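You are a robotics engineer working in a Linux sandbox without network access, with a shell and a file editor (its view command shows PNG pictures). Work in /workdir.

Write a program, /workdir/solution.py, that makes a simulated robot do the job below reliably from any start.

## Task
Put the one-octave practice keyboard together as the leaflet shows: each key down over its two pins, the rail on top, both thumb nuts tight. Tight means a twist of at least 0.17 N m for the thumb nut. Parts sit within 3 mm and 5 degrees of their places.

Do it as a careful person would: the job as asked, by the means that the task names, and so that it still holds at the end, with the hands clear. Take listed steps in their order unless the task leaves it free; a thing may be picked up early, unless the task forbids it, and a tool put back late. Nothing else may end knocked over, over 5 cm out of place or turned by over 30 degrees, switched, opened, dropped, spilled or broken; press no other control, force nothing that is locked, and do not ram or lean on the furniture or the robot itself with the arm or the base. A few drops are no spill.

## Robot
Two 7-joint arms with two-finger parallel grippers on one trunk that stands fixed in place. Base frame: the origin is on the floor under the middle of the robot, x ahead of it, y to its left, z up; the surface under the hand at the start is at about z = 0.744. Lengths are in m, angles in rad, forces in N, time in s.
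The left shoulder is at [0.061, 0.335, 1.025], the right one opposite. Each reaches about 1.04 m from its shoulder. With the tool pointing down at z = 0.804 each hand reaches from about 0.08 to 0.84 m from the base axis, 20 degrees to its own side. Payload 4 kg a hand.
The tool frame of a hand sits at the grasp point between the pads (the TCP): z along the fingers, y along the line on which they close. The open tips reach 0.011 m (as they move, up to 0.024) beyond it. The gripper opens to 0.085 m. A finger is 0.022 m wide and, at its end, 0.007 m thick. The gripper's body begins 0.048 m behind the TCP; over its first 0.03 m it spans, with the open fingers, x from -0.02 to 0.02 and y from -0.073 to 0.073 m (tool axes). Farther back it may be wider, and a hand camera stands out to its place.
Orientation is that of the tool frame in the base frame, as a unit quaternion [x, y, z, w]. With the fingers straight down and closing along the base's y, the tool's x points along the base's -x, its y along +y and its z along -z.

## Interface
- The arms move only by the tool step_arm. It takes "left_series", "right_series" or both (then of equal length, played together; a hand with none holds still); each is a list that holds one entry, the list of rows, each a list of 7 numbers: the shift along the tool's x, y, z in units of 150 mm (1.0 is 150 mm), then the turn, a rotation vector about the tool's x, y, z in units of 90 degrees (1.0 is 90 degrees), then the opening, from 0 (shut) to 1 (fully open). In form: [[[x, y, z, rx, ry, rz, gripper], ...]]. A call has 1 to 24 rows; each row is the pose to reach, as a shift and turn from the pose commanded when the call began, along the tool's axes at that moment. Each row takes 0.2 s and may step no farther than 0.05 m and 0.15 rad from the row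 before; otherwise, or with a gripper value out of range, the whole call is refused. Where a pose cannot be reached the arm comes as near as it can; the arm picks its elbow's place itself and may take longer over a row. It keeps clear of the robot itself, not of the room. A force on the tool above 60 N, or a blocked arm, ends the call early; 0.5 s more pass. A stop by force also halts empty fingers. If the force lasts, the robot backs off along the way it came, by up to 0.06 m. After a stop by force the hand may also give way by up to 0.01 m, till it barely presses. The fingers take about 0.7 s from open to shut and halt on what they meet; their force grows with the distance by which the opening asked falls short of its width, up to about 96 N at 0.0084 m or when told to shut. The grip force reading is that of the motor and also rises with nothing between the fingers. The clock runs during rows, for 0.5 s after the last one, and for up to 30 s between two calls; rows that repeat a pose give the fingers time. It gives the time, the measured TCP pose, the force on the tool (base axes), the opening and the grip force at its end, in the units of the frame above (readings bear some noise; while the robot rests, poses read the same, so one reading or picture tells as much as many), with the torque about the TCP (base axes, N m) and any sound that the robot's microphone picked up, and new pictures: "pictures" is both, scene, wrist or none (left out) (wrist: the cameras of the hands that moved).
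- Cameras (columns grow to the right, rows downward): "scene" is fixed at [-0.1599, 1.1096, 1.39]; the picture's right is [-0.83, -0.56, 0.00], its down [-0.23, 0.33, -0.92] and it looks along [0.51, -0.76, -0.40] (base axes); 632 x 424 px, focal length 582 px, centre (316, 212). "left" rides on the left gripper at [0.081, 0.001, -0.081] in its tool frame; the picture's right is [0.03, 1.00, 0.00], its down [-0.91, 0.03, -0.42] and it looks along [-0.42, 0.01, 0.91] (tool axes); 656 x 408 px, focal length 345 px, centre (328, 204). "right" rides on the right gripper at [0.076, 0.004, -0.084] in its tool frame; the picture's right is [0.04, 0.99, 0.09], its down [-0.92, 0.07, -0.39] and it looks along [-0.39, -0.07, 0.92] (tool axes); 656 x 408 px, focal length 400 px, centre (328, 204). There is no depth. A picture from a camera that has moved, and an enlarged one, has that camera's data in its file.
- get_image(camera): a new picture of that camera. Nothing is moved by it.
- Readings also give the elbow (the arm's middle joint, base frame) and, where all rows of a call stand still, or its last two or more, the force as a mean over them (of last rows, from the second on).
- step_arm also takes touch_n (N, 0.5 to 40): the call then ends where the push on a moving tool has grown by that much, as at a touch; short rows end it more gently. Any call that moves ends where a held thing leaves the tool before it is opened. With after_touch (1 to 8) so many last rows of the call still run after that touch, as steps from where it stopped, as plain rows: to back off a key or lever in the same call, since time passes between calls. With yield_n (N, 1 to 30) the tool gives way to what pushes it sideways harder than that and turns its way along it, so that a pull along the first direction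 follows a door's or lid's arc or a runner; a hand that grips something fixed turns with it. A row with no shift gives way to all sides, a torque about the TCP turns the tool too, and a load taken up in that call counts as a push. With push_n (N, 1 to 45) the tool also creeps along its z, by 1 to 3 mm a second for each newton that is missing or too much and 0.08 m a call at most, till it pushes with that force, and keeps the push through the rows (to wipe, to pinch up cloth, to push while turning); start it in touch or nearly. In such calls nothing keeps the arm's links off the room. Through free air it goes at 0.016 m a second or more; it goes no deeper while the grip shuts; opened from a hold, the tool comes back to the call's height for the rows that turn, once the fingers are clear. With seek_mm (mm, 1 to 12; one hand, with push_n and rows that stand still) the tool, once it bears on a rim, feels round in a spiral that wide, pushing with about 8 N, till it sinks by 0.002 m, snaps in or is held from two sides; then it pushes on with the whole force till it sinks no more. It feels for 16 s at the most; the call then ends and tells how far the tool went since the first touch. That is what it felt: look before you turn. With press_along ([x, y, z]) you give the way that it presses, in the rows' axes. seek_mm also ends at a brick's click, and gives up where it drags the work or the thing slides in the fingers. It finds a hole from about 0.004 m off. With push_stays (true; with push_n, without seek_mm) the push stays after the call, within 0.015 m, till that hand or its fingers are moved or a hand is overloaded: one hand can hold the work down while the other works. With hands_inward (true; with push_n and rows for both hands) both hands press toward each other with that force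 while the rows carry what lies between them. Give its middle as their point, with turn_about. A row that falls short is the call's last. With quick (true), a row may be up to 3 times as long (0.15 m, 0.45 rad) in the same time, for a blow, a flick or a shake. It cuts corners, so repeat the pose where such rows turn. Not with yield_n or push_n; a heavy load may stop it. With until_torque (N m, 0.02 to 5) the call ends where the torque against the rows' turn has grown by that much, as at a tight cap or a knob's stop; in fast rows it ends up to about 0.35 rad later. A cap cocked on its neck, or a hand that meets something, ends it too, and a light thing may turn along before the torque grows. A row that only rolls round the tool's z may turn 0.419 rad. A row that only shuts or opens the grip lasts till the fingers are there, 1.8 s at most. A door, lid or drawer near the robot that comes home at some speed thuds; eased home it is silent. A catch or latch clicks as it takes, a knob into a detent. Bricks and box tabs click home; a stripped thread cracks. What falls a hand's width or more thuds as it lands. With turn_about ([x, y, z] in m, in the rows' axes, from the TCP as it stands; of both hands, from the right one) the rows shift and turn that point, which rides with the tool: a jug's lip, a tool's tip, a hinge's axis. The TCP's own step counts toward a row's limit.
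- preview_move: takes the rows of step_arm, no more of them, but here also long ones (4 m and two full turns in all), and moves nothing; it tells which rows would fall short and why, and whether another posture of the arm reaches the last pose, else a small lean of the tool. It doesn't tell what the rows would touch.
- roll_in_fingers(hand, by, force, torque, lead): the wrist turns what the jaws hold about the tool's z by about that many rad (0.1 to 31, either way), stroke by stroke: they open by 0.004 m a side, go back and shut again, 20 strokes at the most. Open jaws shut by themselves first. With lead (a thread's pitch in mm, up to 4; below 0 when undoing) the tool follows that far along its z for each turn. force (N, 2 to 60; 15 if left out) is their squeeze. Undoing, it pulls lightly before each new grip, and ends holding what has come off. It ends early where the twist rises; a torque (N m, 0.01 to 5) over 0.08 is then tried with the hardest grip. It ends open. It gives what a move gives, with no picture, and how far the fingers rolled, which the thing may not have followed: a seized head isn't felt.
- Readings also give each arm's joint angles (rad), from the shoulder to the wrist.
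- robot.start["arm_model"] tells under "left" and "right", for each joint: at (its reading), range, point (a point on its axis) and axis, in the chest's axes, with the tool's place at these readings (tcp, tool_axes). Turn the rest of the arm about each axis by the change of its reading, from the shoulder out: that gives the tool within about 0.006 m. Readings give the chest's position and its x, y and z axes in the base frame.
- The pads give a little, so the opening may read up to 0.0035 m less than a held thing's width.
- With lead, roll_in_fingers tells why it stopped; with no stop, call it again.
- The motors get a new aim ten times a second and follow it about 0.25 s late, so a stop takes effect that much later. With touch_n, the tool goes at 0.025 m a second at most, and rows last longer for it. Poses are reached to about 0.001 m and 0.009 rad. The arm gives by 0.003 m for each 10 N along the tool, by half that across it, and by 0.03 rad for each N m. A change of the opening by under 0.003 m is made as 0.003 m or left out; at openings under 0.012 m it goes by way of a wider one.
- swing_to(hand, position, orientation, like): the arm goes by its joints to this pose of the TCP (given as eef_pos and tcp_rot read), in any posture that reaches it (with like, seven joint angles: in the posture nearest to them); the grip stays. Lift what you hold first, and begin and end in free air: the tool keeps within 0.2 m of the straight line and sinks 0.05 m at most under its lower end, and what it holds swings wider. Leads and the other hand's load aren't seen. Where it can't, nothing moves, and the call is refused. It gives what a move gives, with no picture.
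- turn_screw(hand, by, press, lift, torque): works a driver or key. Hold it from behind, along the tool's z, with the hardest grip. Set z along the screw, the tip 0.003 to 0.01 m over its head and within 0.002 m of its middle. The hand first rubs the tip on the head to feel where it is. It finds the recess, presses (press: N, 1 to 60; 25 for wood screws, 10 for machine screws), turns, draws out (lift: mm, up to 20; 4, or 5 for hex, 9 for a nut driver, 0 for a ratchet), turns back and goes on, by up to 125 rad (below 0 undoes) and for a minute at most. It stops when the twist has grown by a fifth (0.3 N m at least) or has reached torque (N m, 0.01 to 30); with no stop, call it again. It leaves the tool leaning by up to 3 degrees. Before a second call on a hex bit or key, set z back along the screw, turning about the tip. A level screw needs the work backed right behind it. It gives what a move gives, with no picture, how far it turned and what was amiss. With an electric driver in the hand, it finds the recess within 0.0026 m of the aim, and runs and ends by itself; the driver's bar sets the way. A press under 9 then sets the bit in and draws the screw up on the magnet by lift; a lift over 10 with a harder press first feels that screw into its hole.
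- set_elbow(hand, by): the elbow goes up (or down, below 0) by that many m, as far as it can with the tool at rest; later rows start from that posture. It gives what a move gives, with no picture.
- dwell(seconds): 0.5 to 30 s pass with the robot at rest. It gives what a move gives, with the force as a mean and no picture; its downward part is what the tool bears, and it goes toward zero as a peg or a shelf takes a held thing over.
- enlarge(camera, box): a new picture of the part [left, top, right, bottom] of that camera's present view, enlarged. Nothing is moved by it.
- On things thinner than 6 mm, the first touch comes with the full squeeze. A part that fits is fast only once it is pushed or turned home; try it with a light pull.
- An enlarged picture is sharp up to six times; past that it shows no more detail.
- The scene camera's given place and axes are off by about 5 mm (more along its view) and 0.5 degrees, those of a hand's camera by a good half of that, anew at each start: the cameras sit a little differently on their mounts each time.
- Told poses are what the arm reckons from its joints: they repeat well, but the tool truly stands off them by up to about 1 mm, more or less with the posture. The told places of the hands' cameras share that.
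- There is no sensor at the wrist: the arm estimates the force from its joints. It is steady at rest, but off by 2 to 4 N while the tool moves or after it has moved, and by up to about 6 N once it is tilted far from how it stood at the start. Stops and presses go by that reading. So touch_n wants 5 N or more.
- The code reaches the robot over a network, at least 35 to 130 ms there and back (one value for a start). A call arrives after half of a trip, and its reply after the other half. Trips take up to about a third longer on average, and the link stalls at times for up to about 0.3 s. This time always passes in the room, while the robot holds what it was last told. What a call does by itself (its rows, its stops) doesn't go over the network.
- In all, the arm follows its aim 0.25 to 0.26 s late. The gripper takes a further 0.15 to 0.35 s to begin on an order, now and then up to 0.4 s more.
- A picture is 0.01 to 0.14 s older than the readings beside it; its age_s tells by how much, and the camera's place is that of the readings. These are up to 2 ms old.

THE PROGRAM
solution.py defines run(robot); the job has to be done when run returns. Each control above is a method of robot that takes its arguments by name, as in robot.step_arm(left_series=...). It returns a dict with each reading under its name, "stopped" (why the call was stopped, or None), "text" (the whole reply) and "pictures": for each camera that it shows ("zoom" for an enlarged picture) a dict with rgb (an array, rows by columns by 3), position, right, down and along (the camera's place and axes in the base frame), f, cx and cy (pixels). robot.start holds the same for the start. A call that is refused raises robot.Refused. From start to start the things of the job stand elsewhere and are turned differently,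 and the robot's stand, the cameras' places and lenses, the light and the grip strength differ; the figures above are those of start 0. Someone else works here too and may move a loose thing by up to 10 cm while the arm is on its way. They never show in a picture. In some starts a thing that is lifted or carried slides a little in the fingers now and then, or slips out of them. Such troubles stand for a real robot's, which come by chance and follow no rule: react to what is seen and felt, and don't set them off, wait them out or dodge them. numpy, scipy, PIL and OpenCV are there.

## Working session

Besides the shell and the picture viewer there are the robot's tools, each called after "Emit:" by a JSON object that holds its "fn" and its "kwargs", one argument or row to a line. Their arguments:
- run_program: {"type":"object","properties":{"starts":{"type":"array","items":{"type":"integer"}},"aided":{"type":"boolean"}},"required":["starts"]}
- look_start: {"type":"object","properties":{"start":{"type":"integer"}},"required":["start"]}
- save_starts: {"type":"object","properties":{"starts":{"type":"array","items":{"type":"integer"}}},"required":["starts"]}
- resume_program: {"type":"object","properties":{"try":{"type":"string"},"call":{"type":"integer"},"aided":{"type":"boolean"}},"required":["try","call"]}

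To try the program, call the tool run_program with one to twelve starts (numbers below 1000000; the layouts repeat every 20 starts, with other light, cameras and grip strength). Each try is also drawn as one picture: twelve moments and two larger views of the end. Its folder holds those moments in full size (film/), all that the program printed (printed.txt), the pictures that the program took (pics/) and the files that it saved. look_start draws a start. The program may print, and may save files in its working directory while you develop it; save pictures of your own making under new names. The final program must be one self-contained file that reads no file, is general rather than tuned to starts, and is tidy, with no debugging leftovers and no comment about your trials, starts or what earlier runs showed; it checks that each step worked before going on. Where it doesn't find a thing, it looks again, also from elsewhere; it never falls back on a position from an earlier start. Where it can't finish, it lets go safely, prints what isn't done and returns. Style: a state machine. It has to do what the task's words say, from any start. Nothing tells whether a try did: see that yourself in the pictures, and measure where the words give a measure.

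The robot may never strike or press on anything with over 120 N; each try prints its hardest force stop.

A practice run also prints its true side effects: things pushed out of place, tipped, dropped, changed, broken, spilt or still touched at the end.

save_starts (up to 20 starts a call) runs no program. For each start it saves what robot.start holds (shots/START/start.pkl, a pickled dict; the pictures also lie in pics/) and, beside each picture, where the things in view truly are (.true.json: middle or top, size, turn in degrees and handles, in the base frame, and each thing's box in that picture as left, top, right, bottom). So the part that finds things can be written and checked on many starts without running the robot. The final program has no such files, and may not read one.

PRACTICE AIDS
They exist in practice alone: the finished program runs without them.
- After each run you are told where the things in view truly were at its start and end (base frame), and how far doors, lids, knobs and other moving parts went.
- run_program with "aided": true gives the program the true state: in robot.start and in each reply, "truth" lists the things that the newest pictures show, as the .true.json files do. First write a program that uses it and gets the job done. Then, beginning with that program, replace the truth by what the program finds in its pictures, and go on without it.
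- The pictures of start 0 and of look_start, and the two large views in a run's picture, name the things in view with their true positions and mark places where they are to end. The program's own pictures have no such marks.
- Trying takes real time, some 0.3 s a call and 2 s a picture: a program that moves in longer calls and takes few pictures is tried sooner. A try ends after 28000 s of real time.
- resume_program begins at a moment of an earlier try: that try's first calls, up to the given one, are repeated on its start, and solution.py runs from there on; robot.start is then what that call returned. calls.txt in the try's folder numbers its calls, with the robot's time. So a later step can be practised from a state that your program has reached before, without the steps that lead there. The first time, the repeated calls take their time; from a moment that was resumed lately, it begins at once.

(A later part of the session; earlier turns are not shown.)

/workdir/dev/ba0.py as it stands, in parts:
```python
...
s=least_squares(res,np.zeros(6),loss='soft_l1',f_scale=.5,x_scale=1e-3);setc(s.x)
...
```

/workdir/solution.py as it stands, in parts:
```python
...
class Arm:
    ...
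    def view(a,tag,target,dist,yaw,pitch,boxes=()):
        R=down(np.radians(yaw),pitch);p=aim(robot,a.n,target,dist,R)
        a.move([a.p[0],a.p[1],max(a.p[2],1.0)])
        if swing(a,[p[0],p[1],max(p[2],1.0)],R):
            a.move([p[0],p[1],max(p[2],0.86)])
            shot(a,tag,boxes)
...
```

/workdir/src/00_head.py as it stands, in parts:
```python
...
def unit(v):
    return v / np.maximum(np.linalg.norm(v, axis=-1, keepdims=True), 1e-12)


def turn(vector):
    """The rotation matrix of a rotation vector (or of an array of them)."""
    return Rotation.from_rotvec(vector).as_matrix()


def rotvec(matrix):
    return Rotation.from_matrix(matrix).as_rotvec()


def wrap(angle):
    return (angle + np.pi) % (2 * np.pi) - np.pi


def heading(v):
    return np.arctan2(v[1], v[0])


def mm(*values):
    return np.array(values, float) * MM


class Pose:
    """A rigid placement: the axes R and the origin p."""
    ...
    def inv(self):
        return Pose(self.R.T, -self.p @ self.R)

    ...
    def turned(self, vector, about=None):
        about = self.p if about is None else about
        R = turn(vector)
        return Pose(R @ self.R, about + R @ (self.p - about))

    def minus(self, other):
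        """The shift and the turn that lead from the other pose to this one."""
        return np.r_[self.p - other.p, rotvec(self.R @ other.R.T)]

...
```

View /workdir/pics/a.png

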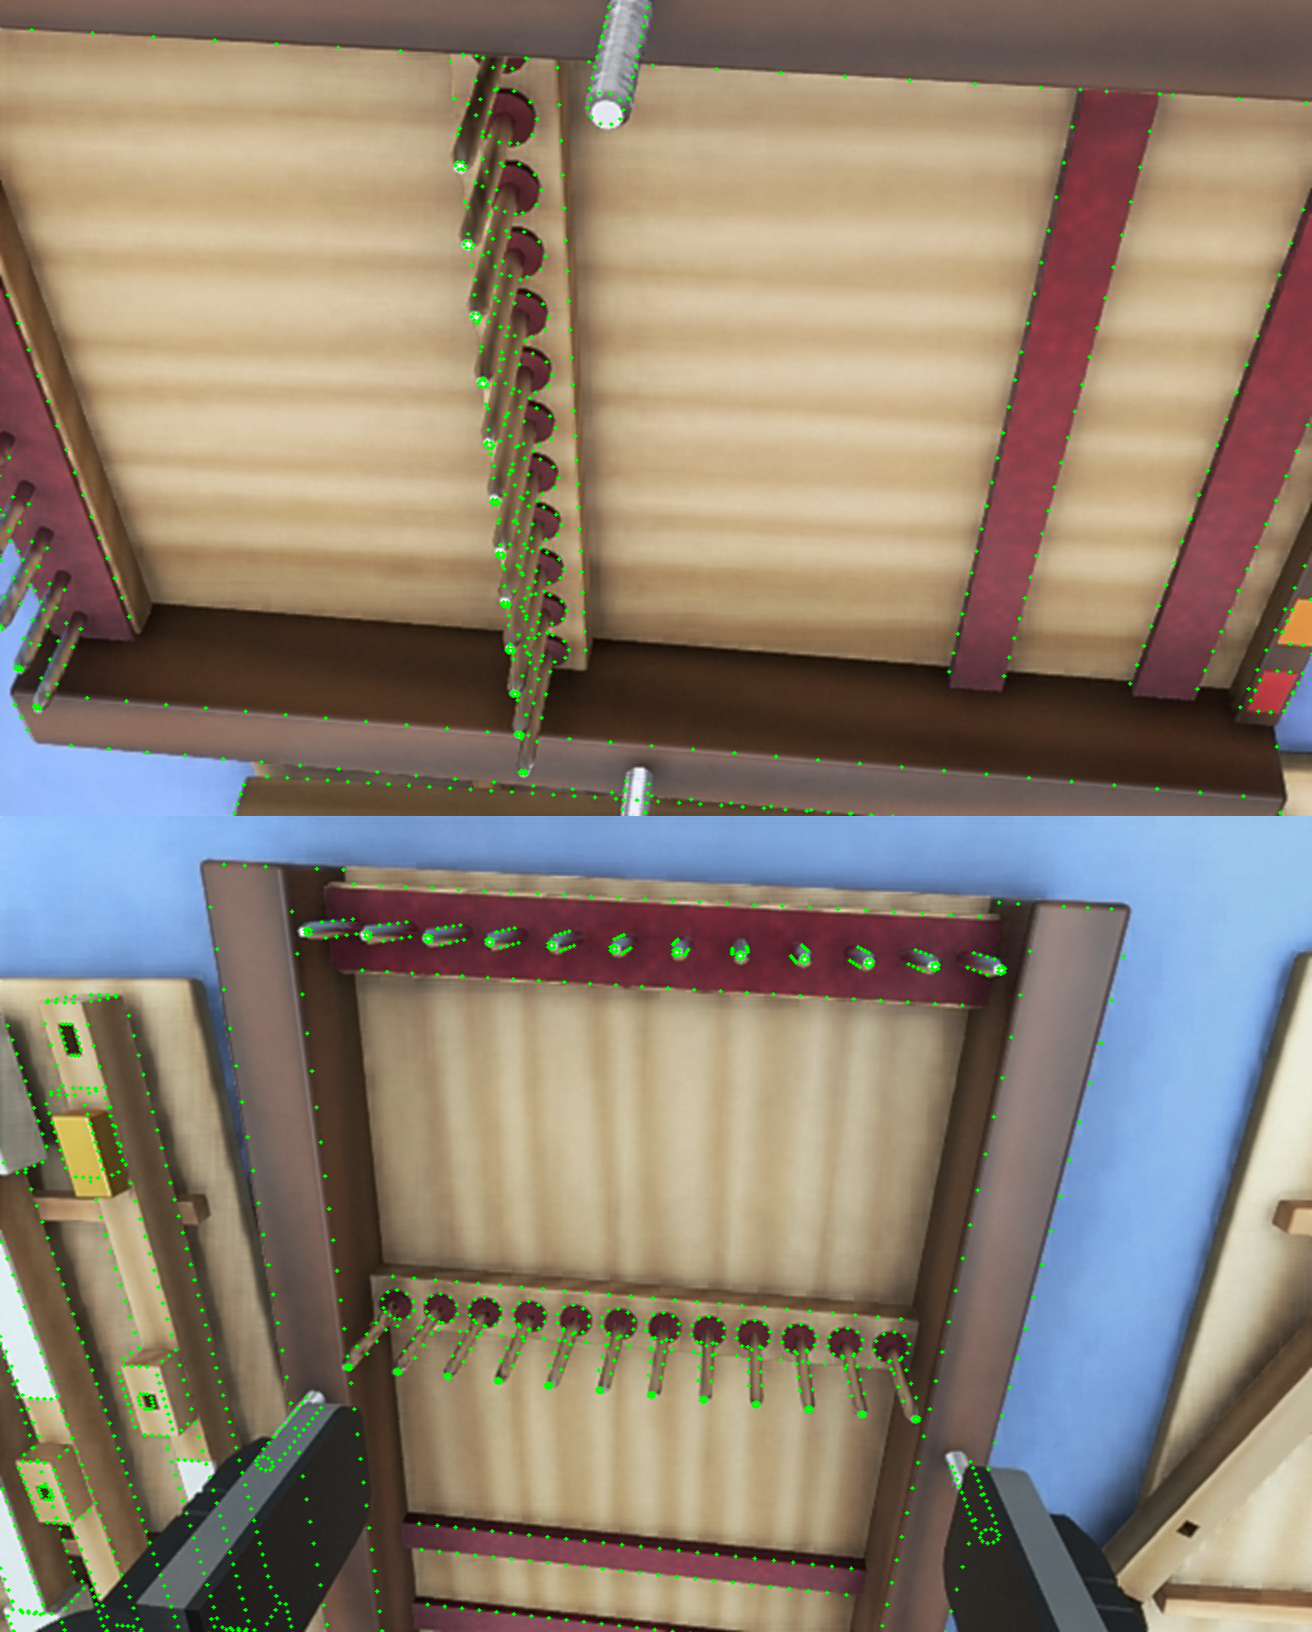

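View /workdir/pics/b.png

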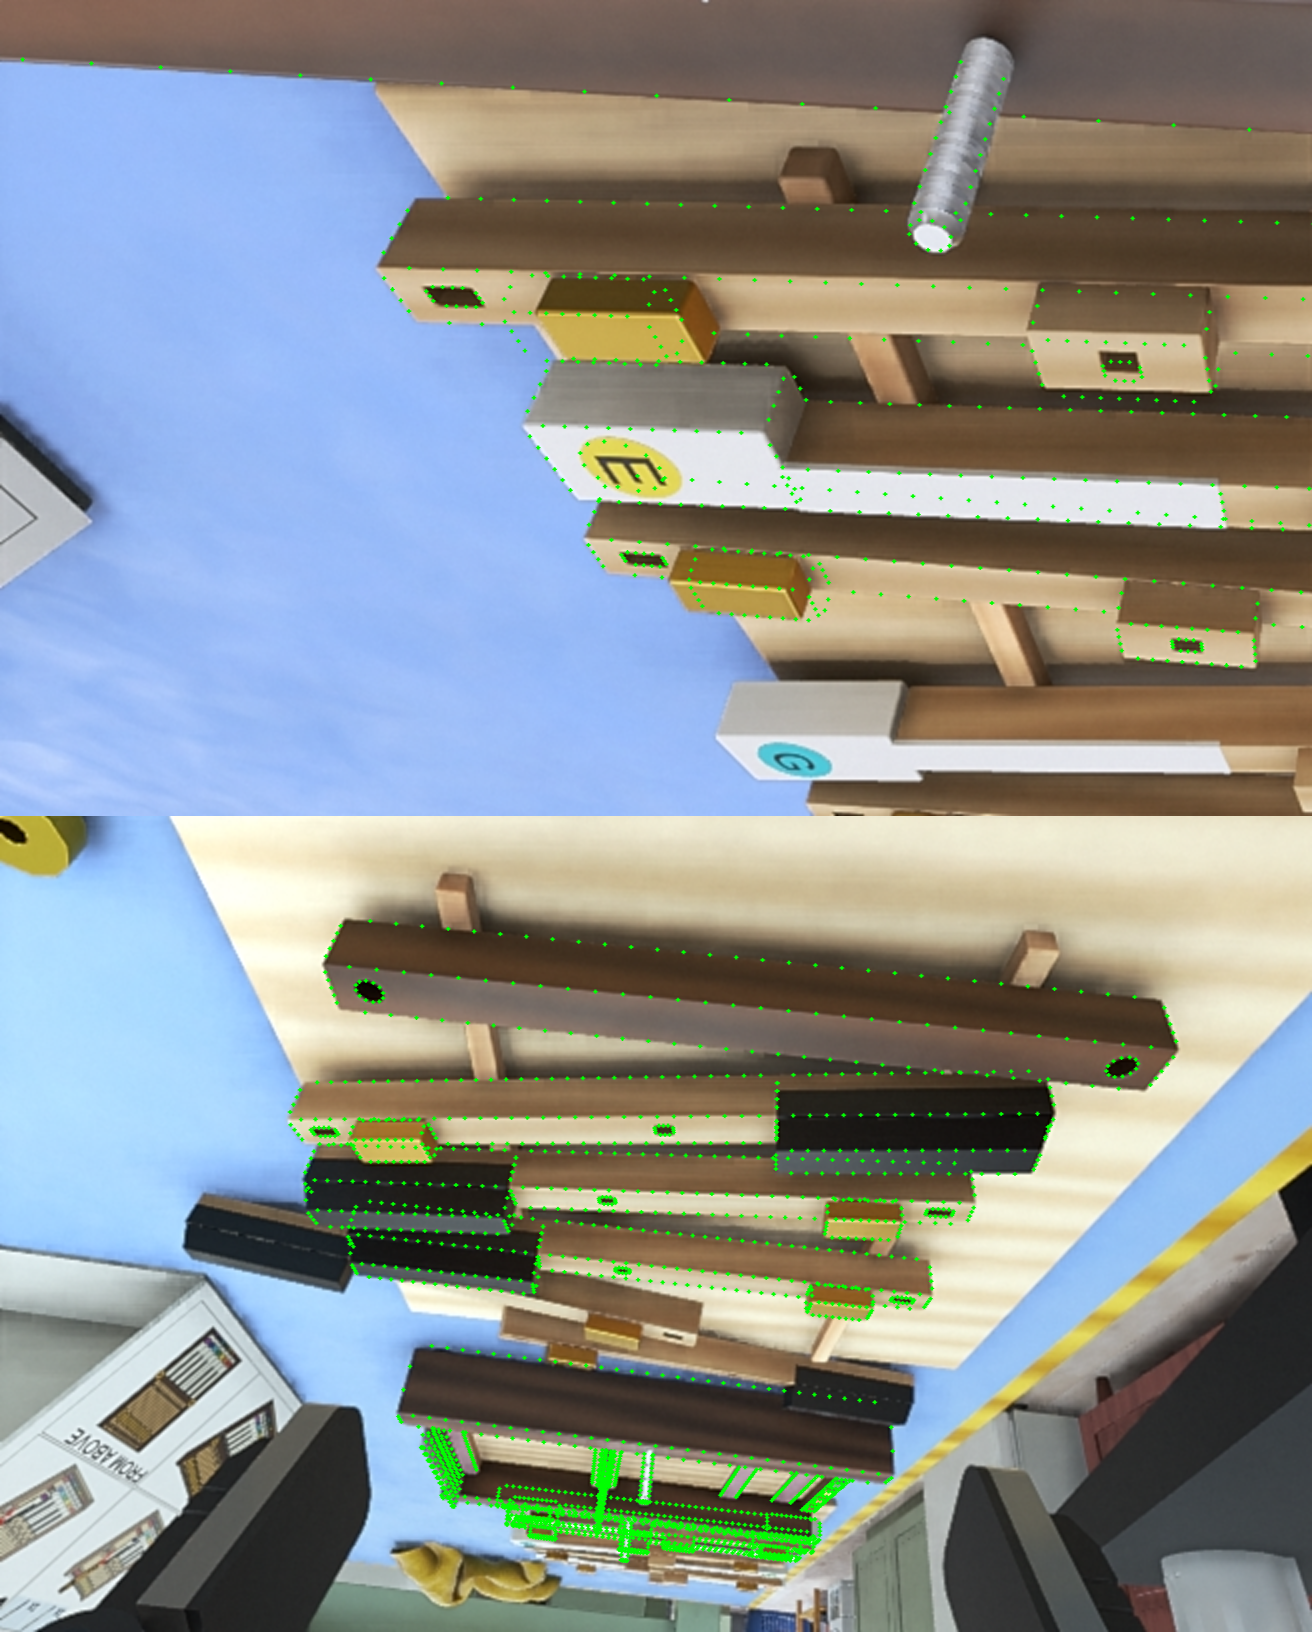

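```bash
cd /workdir; grep swing runs/006_start0/printed.txt | cut -d' ' -f2- | sed 's/\[[^]]*\] //' | head -14
cat > src/30_hand.py <<'E'
# ------------------------------------------------------------------------------------------- hands

def facing_down(yaw, pitch=0.0):
    """Tool axes with the fingers down and the camera toward the heading; pitch raises its view."""
    return turn(Z * yaw) @ turn(Y * pitch) @ np.diag([1.0, -1.0, -1.0])


class Hand:
    """One arm with its gripper and camera."""

    def __init__(self, robot, name):
        self.robot, self.name = robot, name
        self.side = 1 if name == "left" else -1
        self.shoulder = np.add(robot.start["arm_model"][name]["point"][1], robot.start["chest position"])
        self.read(robot.start)
        self.opening = self.gap

    def read(self, reply):
        self.reply = reply
        self.pose = Pose(Rotation.from_quat(reply[self.name + "_tcp_rot"]).as_matrix(),
                         reply[self.name + "_eef_pos"])
        self.force = np.array(reply[self.name + "_contact_force"])
        self.gap = reply[self.name + "_finger_gap"]
        self.joints = np.array(reply[self.name + "_joint angles"])
        return reply

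    def play(self, poses, **options):
        """Runs through the poses in one call."""
        back = self.pose.inv()
        steps = [back @ pose for pose in poses]
        grip = np.clip(self.opening / 0.085, 0, 1)
        rows = [np.r_[s.p / 0.15, rotvec(s.R) / (np.pi / 2), grip].tolist() for s in steps]
        return self.read(self.robot.step_arm(**{self.name + "_series": [rows]}, **options))

    def line(self, goal, stride):
        """Poses along the straight way to the goal, turning the way round that the wrist allows."""
        start = self.pose
        q = Rotation.from_matrix(goal.R @ start.R.T).as_quat()
        spin = wrap(2 * np.arctan2(q[2], q[3]))
        swept = wrap(heading(goal.p - self.shoulder) - heading(start.p - self.shoulder))
        roll = self.joints[6] - self.side * (spin - swept)
        if abs(spin) > 0.6 and abs(roll) > np.pi:
            spin += self.side * np.copysign(2 * np.pi, roll)
        tilt = rotvec(turn(-Z * spin) @ goal.R @ start.R.T)
        count = int(max(np.linalg.norm(goal.p - start.p) / stride,
                        (abs(spin) + np.linalg.norm(tilt)) / 0.13)) + 1
        return [Pose(turn(Z * spin * t) @ turn(tilt * t) @ start.R, start.p + (goal.p - start.p) * t)
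                for t in np.arange(1, count + 1) / count]

    def move(self, goal, stride=0.035, **options):
        poses = self.line(goal, stride)
        for k in range(0, len(poses), 24):
            self.play(poses[k:k + 24], **options)
            miss = self.pose.minus(poses[k:k + 24][-1])
            if self.reply["stopped"] or np.linalg.norm(miss[:3]) > 0.005 or np.linalg.norm(miss[3:]) > 0.018:
                print("SHORT", self.name, np.round(goal.p, 3), np.round(miss, 3), self.reply["text"])
                return False
        return True


E
cat src/00_head.py src/30_hand.py > solution.py; cat >> solution.py <<'E'
import pickle
def run(robot):
    H={n:Hand(robot,n) for n in ('left','right')}
    out={'start':{k:v for k,v in robot.start.items()}, 'views':[]}
    truth={}
    def note(r):
        for t in r.get('truth',[]): truth[(t['name'],tuple(t['centre']))]=t
    note(robot.start)
    fr=[t for t in truth.values() if t['name']=='keyboard frame'][0]
    psi=np.radians(fr['yaw']+90);F=Pose(turn(Z*psi),[*fr['centre'][:2],fr['foot_top_z'][0]+0.025])
    def mount(n):
        c=robot.start['pictures'][n];return Hand(robot,n).pose.inv()@Pose(np.array([c['right'],c['down'],c['along']]).T,c['position'])
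    def look(h,tag,target,dist,yaw,pitch):
        R=facing_down(yaw,pitch);m=mount(h.name)
        h.move(Pose(R,target-R@m(unit(np.array([0,-0.1,1]))*dist)))
        r=h.play([h.pose]*2,pictures='wrist');note(r)
        if h.name not in r['pictures']: print('nopic');r=robot.get_image(camera=h.name);note(r)
        out['views'].append(dict(tag=tag,hand=h.name,gap=h.gap,pic=r['pictures'][h.name],tool=(h.pose.R,h.pose.p)))
        log.append(f'{h.name} {tag} {h.joints}')
    def park(h): h.move(Pose(facing_down(0),[0.36,0.55*h.side,1.08]))
    log=[]
    for h in H.values():
        h.move(Pose(h.pose.R,[*h.pose.p[:2],1.08]));park(h)
    for h in H.values():
        look(h,'find',np.array([0.5,0.07,0.765]),0.42,0,-0.3)
        look(h,'cal',F.p,0.32,psi+np.pi/2,0.35)
        look(h,'cal',F(mm(20,0,0)),0.25,psi,0)
        look(h,'cal',F.p,0.32,psi-np.pi/2,0.35)
        for y in (140,300,460): look(h,'survey',F(mm(0,y*h.side,0)),0.37,psi,-0.3)
        look(h,'extra',F(mm(120,330*h.side,0)),0.37,psi,-0.3)
        if h.side<0:
            look(h,'leaf',F(mm(270,0,100)),0.36,psi+np.pi-0.3,0.6)
        park(h)
    out['truth']=list(truth.values());out['log']=log
    pickle.dump(out,open('out.pkl','wb'))
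E
```

```text
left 3.8 [-0.962, 0.227, -0.04, 1.585, 0.01, 1.328, 2.559] None
right 9.4 [0.719, 0.515, 0.426, 1.388, -0.442, 1.161, 1.087] None
right 21.2 [0.801, 0.333, 0.623, 1.775, -0.728, 0.983, -1.691] None
right 34.2 [1.244, 0.525, 0.19, 1.555, 0.702, 1.031, 1.414] None
right 44.5 [0.738, 0.791, 0.496, 0.867, -0.347, 1.55, -0.646] None
right 50.0 [0.518, 0.864, 0.059, 0.749, -0.325, 1.817, -0.787] None
right 57.6 [0.403, 0.487, 0.279, 1.564, -0.827, 0.993, -1.588] None
right 65.6 [0.766, 0.485, 0.246, 1.567, -0.757, 0.764, -1.953] None
right 75.4 [0.853, 0.363, 0.759, 1.691, -0.009, 1.255, -1.862] None
right 83.9 [-0.237, 0.367, 0.532, 1.791, -0.67, 1.459, -0.745] None
right 93.5 [0.585, 0.63, 0.042, 1.292, 0.41, 1.634, 0.787] None
right 99.4 [0.188, 0.358, 0.112, 1.7, 0.469, 1.253, 1.131] None
right 108.3 [-0.726, 0.405, -0.136, 1.539, -0.182, 1.311, 2.053] None
left 126.5 [1.037, 0.398, 1.018, 1.691, -0.356, 1.253, -1.513] None
```

Emit:
{"fn": "run_program", "kwargs": {
  "starts": [0,15],
  "aided": true
}}

```text
start 0: the program ran to its end; ended at 97 s after 44 calls; force stops 0; side effects: none; picture: runs/007_start0/film.png
truly, at the start (base frame, m): keyboard frame middle [0.524, 0.017, 0.779], turned -106.0 degrees; white key middle [0.582, 0.502, 0.756], turned -106.0 degrees; white key middle [0.555, 0.238, 0.771], turned -106.0 degrees; white key middle [0.543, 0.204, 0.771], turned 77.0 degrees; white key middle [0.573, 0.336, 0.771], turned -103.0 degrees; white key middle [0.574, 0.297, 0.771], turned 83.0 degrees; white key middle [0.576, 0.387, 0.771], turned 71.0 degrees; white key middle [0.538, 0.166, 0.771], turned -103.0 degrees; black key middle [0.45, -0.141, 0.766], turned -123.0 degrees; black key middle [0.556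, -0.238, 0.769], turned 76.0 degrees; black key middle [0.468, -0.252, 0.772], turned 77.0 degrees; black key middle [0.463, -0.299, 0.772], turned 84.0 degrees; black key middle [0.449, -0.334, 0.772], turned -93.0 degrees; key rail middle [0.417, -0.372, 0.768], turned -13.0 degrees; thumb nut middle [0.582, -0.433, 0.751], turned 125.0 degrees; thumb nut middle [0.436, -0.473, 0.751], turned 134.0 degrees
truly, at the end (base frame, m): keyboard frame middle [0.524, 0.017, 0.779], turned -106.0 degrees; white key middle [0.582, 0.502, 0.756], turned -106.0 degrees; white key middle [0.555, 0.238, 0.771], turned -106.0 degrees; white key middle [0.543, 0.204, 0.771], turned 77.0 degrees; white key middle [0.573, 0.336, 0.771], turned -103.0 degrees; white key middle [0.574, 0.297, 0.771], turned 83.0 degrees; white key middle [0.576, 0.387, 0.771], turned 71.0 degrees; white key middle [0.538, 0.166, 0.771], turned -103.0 degrees; black key middle [0.45, -0.141, 0.766], turned -123.0 degrees; black key middle [0.556, -0.238, 0.769], turned 76.0 degrees; black key middle [0.468, -0.252, 0.772], turned 77.0 degrees; black key middle [0.463, -0.299, 0.772], turned 84.0 degrees; black key middle [0.449, -0.334, 0.772], turned -93.0 degrees; key rail middle [0.417, -0.372, 0.768], turned -13.0 degrees; thumb nut middle [0.582, -0.433, 0.751], turned 125.0 degrees; thumb nut middle [0.436, -0.473, 0.751], turned 134.0 degrees
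SHORT right [0.571 0.102 0.97 ] [-0.036 -0.018  0.031  0.171 -0.091 -0.382] time_s: 60.0
left_eef_pos: [0.3607, 0.5495, 1.0806]
left_tcp_rot: [1.0, 0.001, -0.001, 0.0]
left_contact_force: [0.8, 1.6, -1.4]
left_ft_torque: [-0.19, 0.09, 0.04]
left_finger_gap: 0.0851
left_finger_force: 0.0
left_joint angles: [-0.707, 0.152, -0.089, 1.581, 0.016, 1.41, 0.616]
left_elbow: [0.1041, 0.375, 1.4411]
right_eef_pos: [0.5349, 0.0837, 1.0008]
right_tcp_rot: [0.896, 0.437, -0.07, 0.036]
right_contact_force: [-1.1, 0.5, -2.2]
right_ft_torque: [-0.07, -0.18, 0.09]
right_finger_gap: 0.0851
right_finger_force: 0.2
right_joint angles: [0.719, 1.127, -0.201, 0.124, 0.223, 2.046, 0.175]
right_elbow: [0.3492, -0.0839, 1.2059]
right hand out of reach, approached as far as the arm can: row 11 (row 11: joint 6 at its end (1 is at the shoulder); short by 0.005 m and 0.035 rad)
right joints allow a turn about the tool's z of: [3.142, -2.793]
chest position: [0.0001, 0.0, 1.0249]
chest axes: [[1.0, 0.0, 0.0], [0.0, 1.0, 0.0], [0.0, 0.0, 1.0]]

start 15: the program ran to its end; ended at 90 s after 42 calls; force stops 0; side effects: none; picture: runs/007_start15/film.png
truly, at the start (base frame, m): keyboard frame middle [0.621, 0.076, 0.767], turned -105.0 degrees; white key middle [0.674, 0.421, 0.759], turned 78.0 degrees; white key middle [0.627, 0.229, 0.759], turned 78.0 degrees; white key middle [0.619, 0.274, 0.759], turned 81.0 degrees; white key middle [0.674, 0.453, 0.759], turned -100.0 degrees; white key middle [0.689, 0.508, 0.759], turned 81.0 degrees; white key middle [0.644, 0.372, 0.759], turned 80.0 degrees; white key middle [0.649, 0.326, 0.759], turned 75.0 degrees; black key middle [0.604, -0.131, 0.76], turned 69.0 degrees; black key middle [0.508, -0.318, 0.76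], turned 70.0 degrees; black key middle [0.572, -0.212, 0.76], turned 69.0 degrees; black key middle [0.568, -0.251, 0.76], turned 65.0 degrees; black key middle [0.526, -0.282, 0.76], turned 69.0 degrees; key rail middle [0.593, -0.157, 0.755], turned 157.0 degrees; thumb nut middle [0.715, -0.092, 0.738], turned -98.0 degrees; thumb nut middle [0.519, -0.39, 0.746], turned -72.0 degrees
truly, at the end (base frame, m): keyboard frame middle [0.621, 0.076, 0.767], turned -105.0 degrees; white key middle [0.674, 0.421, 0.759], turned 78.0 degrees; white key middle [0.627, 0.229, 0.759], turned 78.0 degrees; white key middle [0.619, 0.274, 0.759], turned 81.0 degrees; white key middle [0.674, 0.453, 0.759], turned -100.0 degrees; white key middle [0.689, 0.508, 0.759], turned 81.0 degrees; white key middle [0.644, 0.372, 0.759], turned 80.0 degrees; white key middle [0.649, 0.326, 0.759], turned 75.0 degrees; black key middle [0.604, -0.131, 0.76], turned 69.0 degrees; black key middle [0.508, -0.318, 0.76], turned 70.0 degrees; black key middle [0.572, -0.212, 0.76], turned 69.0 degrees; black key middle [0.568, -0.251, 0.76], turned 65.0 degrees; black key middle [0.526, -0.282, 0.76], turned 69.0 degrees; key rail middle [0.593, -0.157, 0.755], turned 157.0 degrees; orange t-shirt middle [0.55, -0.607, 0.765], its own corners (two of the hem, then the upper outer ends) [[0.504, -0.603, 0.733], [0.543, -0.618, 0.731], [0.581, -0.687, 0.731], [0.551, -0.503, 0.731]], the middle of its top edge [0.605, -0.604, 0.737], 20% lying open
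SHORT right [0.654 0.171 0.948] [-0.095 -0.057  0.064  0.282 -0.197 -0.663] time_s: 59.6
left_eef_pos: [0.3599, 0.5492, 1.0805]
left_tcp_rot: [1.0, 0.001, -0.001, 0.0]
left_contact_force: [-0.4, 0.1, -0.8]
left_ft_torque: [-0.02, -0.15, -0.17]
left_finger_gap: 0.0851
left_finger_force: 0.0
left_joint angles: [-0.782, 0.155, -0.176, 1.581, 0.028, 1.41, 0.604]
left_elbow: [0.1011, 0.3791, 1.441]
right_eef_pos: [0.5584, 0.1145, 1.0127]
right_tcp_rot: [0.949, 0.314, -0.005, 0.004]
right_contact_force: [-0.3, 0.6, -0.6]
right_ft_torque: [-0.01, 0.03, 0.16]
right_finger_gap: 0.0851
right_finger_force: 0.0
right_joint angles: [0.716, 1.15, -0.771, 0.054, 0.757, 1.967, -0.115]
right_elbow: [0.353, -0.085, 1.201]
right hand out of reach, approached as far as the arm can: row 8 (row 8: joint 4 at its end (1 is at the shoulder); short by 0.004 m and 0.017 rad)
right joints allow a turn about the tool's z of: [2.793, -3.142]
chest position: [-0.0001, 0.0001, 1.0248]
chest axes: [[1.0, 0.0, 0.0], [0.0, 1.0, 0.0], [0.0, 0.0, 1.0]]
SHORT right [0.735 0.107 1.041] [-0.049 -0.151 -0.009  0.379 -0.028 -1.113] time_s: 84.4
left_eef_pos: [0.3598, 0.5492, 1.0805]
left_tcp_rot: [1.0, 0.001, -0.001, 0.001]
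left_contact_force: [-0.6, -0.9, -0.5]
left_ft_torque: [0.19, -0.11, -0.19]
left_finger_gap: 0.0851
left_finger_force: 0.0
left_joint angles: [-0.782, 0.155, -0.176, 1.581, 0.028, 1.41, 0.604]
left_elbow: [0.1012, 0.3787, 1.4411]
right_eef_pos: [0.6663, -0.1098, 1.0279]
right_tcp_rot: [0.886, 0.462, -0.035, 0.024]
right_contact_force: [-0.8, -1.0, 0.8]
right_ft_torque: [0.15, -0.04, -0.06]
right_finger_gap: 0.0851
right_finger_force: 0.1
right_joint angles: [0.349, 1.126, -0.953, 0.084, 0.979, 2.032, 0.562]
right_elbow: [0.4179, -0.209, 1.2112]
right hand out of reach, approached as far as the arm can: row 13 (row 13: joint 4, 6 at its end (1 is at the shoulder); short by 0.008 m and 0.052 rad)
right joints allow a turn about the tool's z of: [3.491, -2.443]
chest position: [-0.0001, 0.0001, 1.0248]
chest axes: [[1.0, 0.0001, 0.0], [-0.0001, 1.0, 0.0], [0.0, 0.0, 1.0]]
```

```bash
cd /workdir
python3 - <<'E'
s=open('src/30_hand.py').read()
s=s.replace('''    def play(self''','''    def reaches(self, pose, stretch=0.715):
        """Whether the arm gets there with its elbow up and bent."""
        span = pose.p - 0.31 * pose.R[:, 2] - self.shoulder
        length = np.linalg.norm(span)
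        if not 0.27 < length < stretch:
            return False
        along = span / length
        bend = np.arccos((0.314 ** 2 + length ** 2 - 0.421 ** 2) / (2 * 0.314 * length))
        forearm = along * np.cos(bend) - unit(Z - along * along[2]) * np.sin(bend)
        return forearm @ pose.R[:, 2] > np.cos(1.95)

    def play(self''')
s=s.replace('self.reply["text"])','[l for l in self.reply["text"].split("\\n") if "reach" in l or "stop" in l])')
open('src/30_hand.py','w').write(s)
t=open('solution.py').read();t=t[t.index('import pickle'):]
t=t.replace('''        h.move(Pose(R,target-R@m(unit(np.array([0,-0.1,1]))*dist)))
''','''        g=Pose(R,target-R@m(unit(np.array([0,-0.1,1]))*dist))
        ax=unit(np.cross(target-h.shoulder,Z))
        for k in range(15):
            if h.reaches(g,0.69):break
            g=g.turned(ax*0.05,target)
        h.move(g)
''')
t=t.replace('''        look(h,'cal',F.p,0.32,psi+np.pi/2,0.35)
        look(h,'cal',F(mm(20,0,0)),0.25,psi,0)
        look(h,'cal',F.p,0.32,psi-np.pi/2,0.35)
''','''        a=heading(F.p-h.shoulder)
        look(h,'cal',F.p,0.32,a-2.0*h.side,0.35)
        look(h,'cal',F(mm(20,0,0)),0.27,a,-0.2)
        look(h,'cal',F.p,0.32,a+2.0*h.side,0.35)
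''')
open('dev/survey_run.py','w').write(t)
E
cat src/00_head.py src/30_hand.py dev/survey_run.py > solution.py
```

```text
(no output)
```

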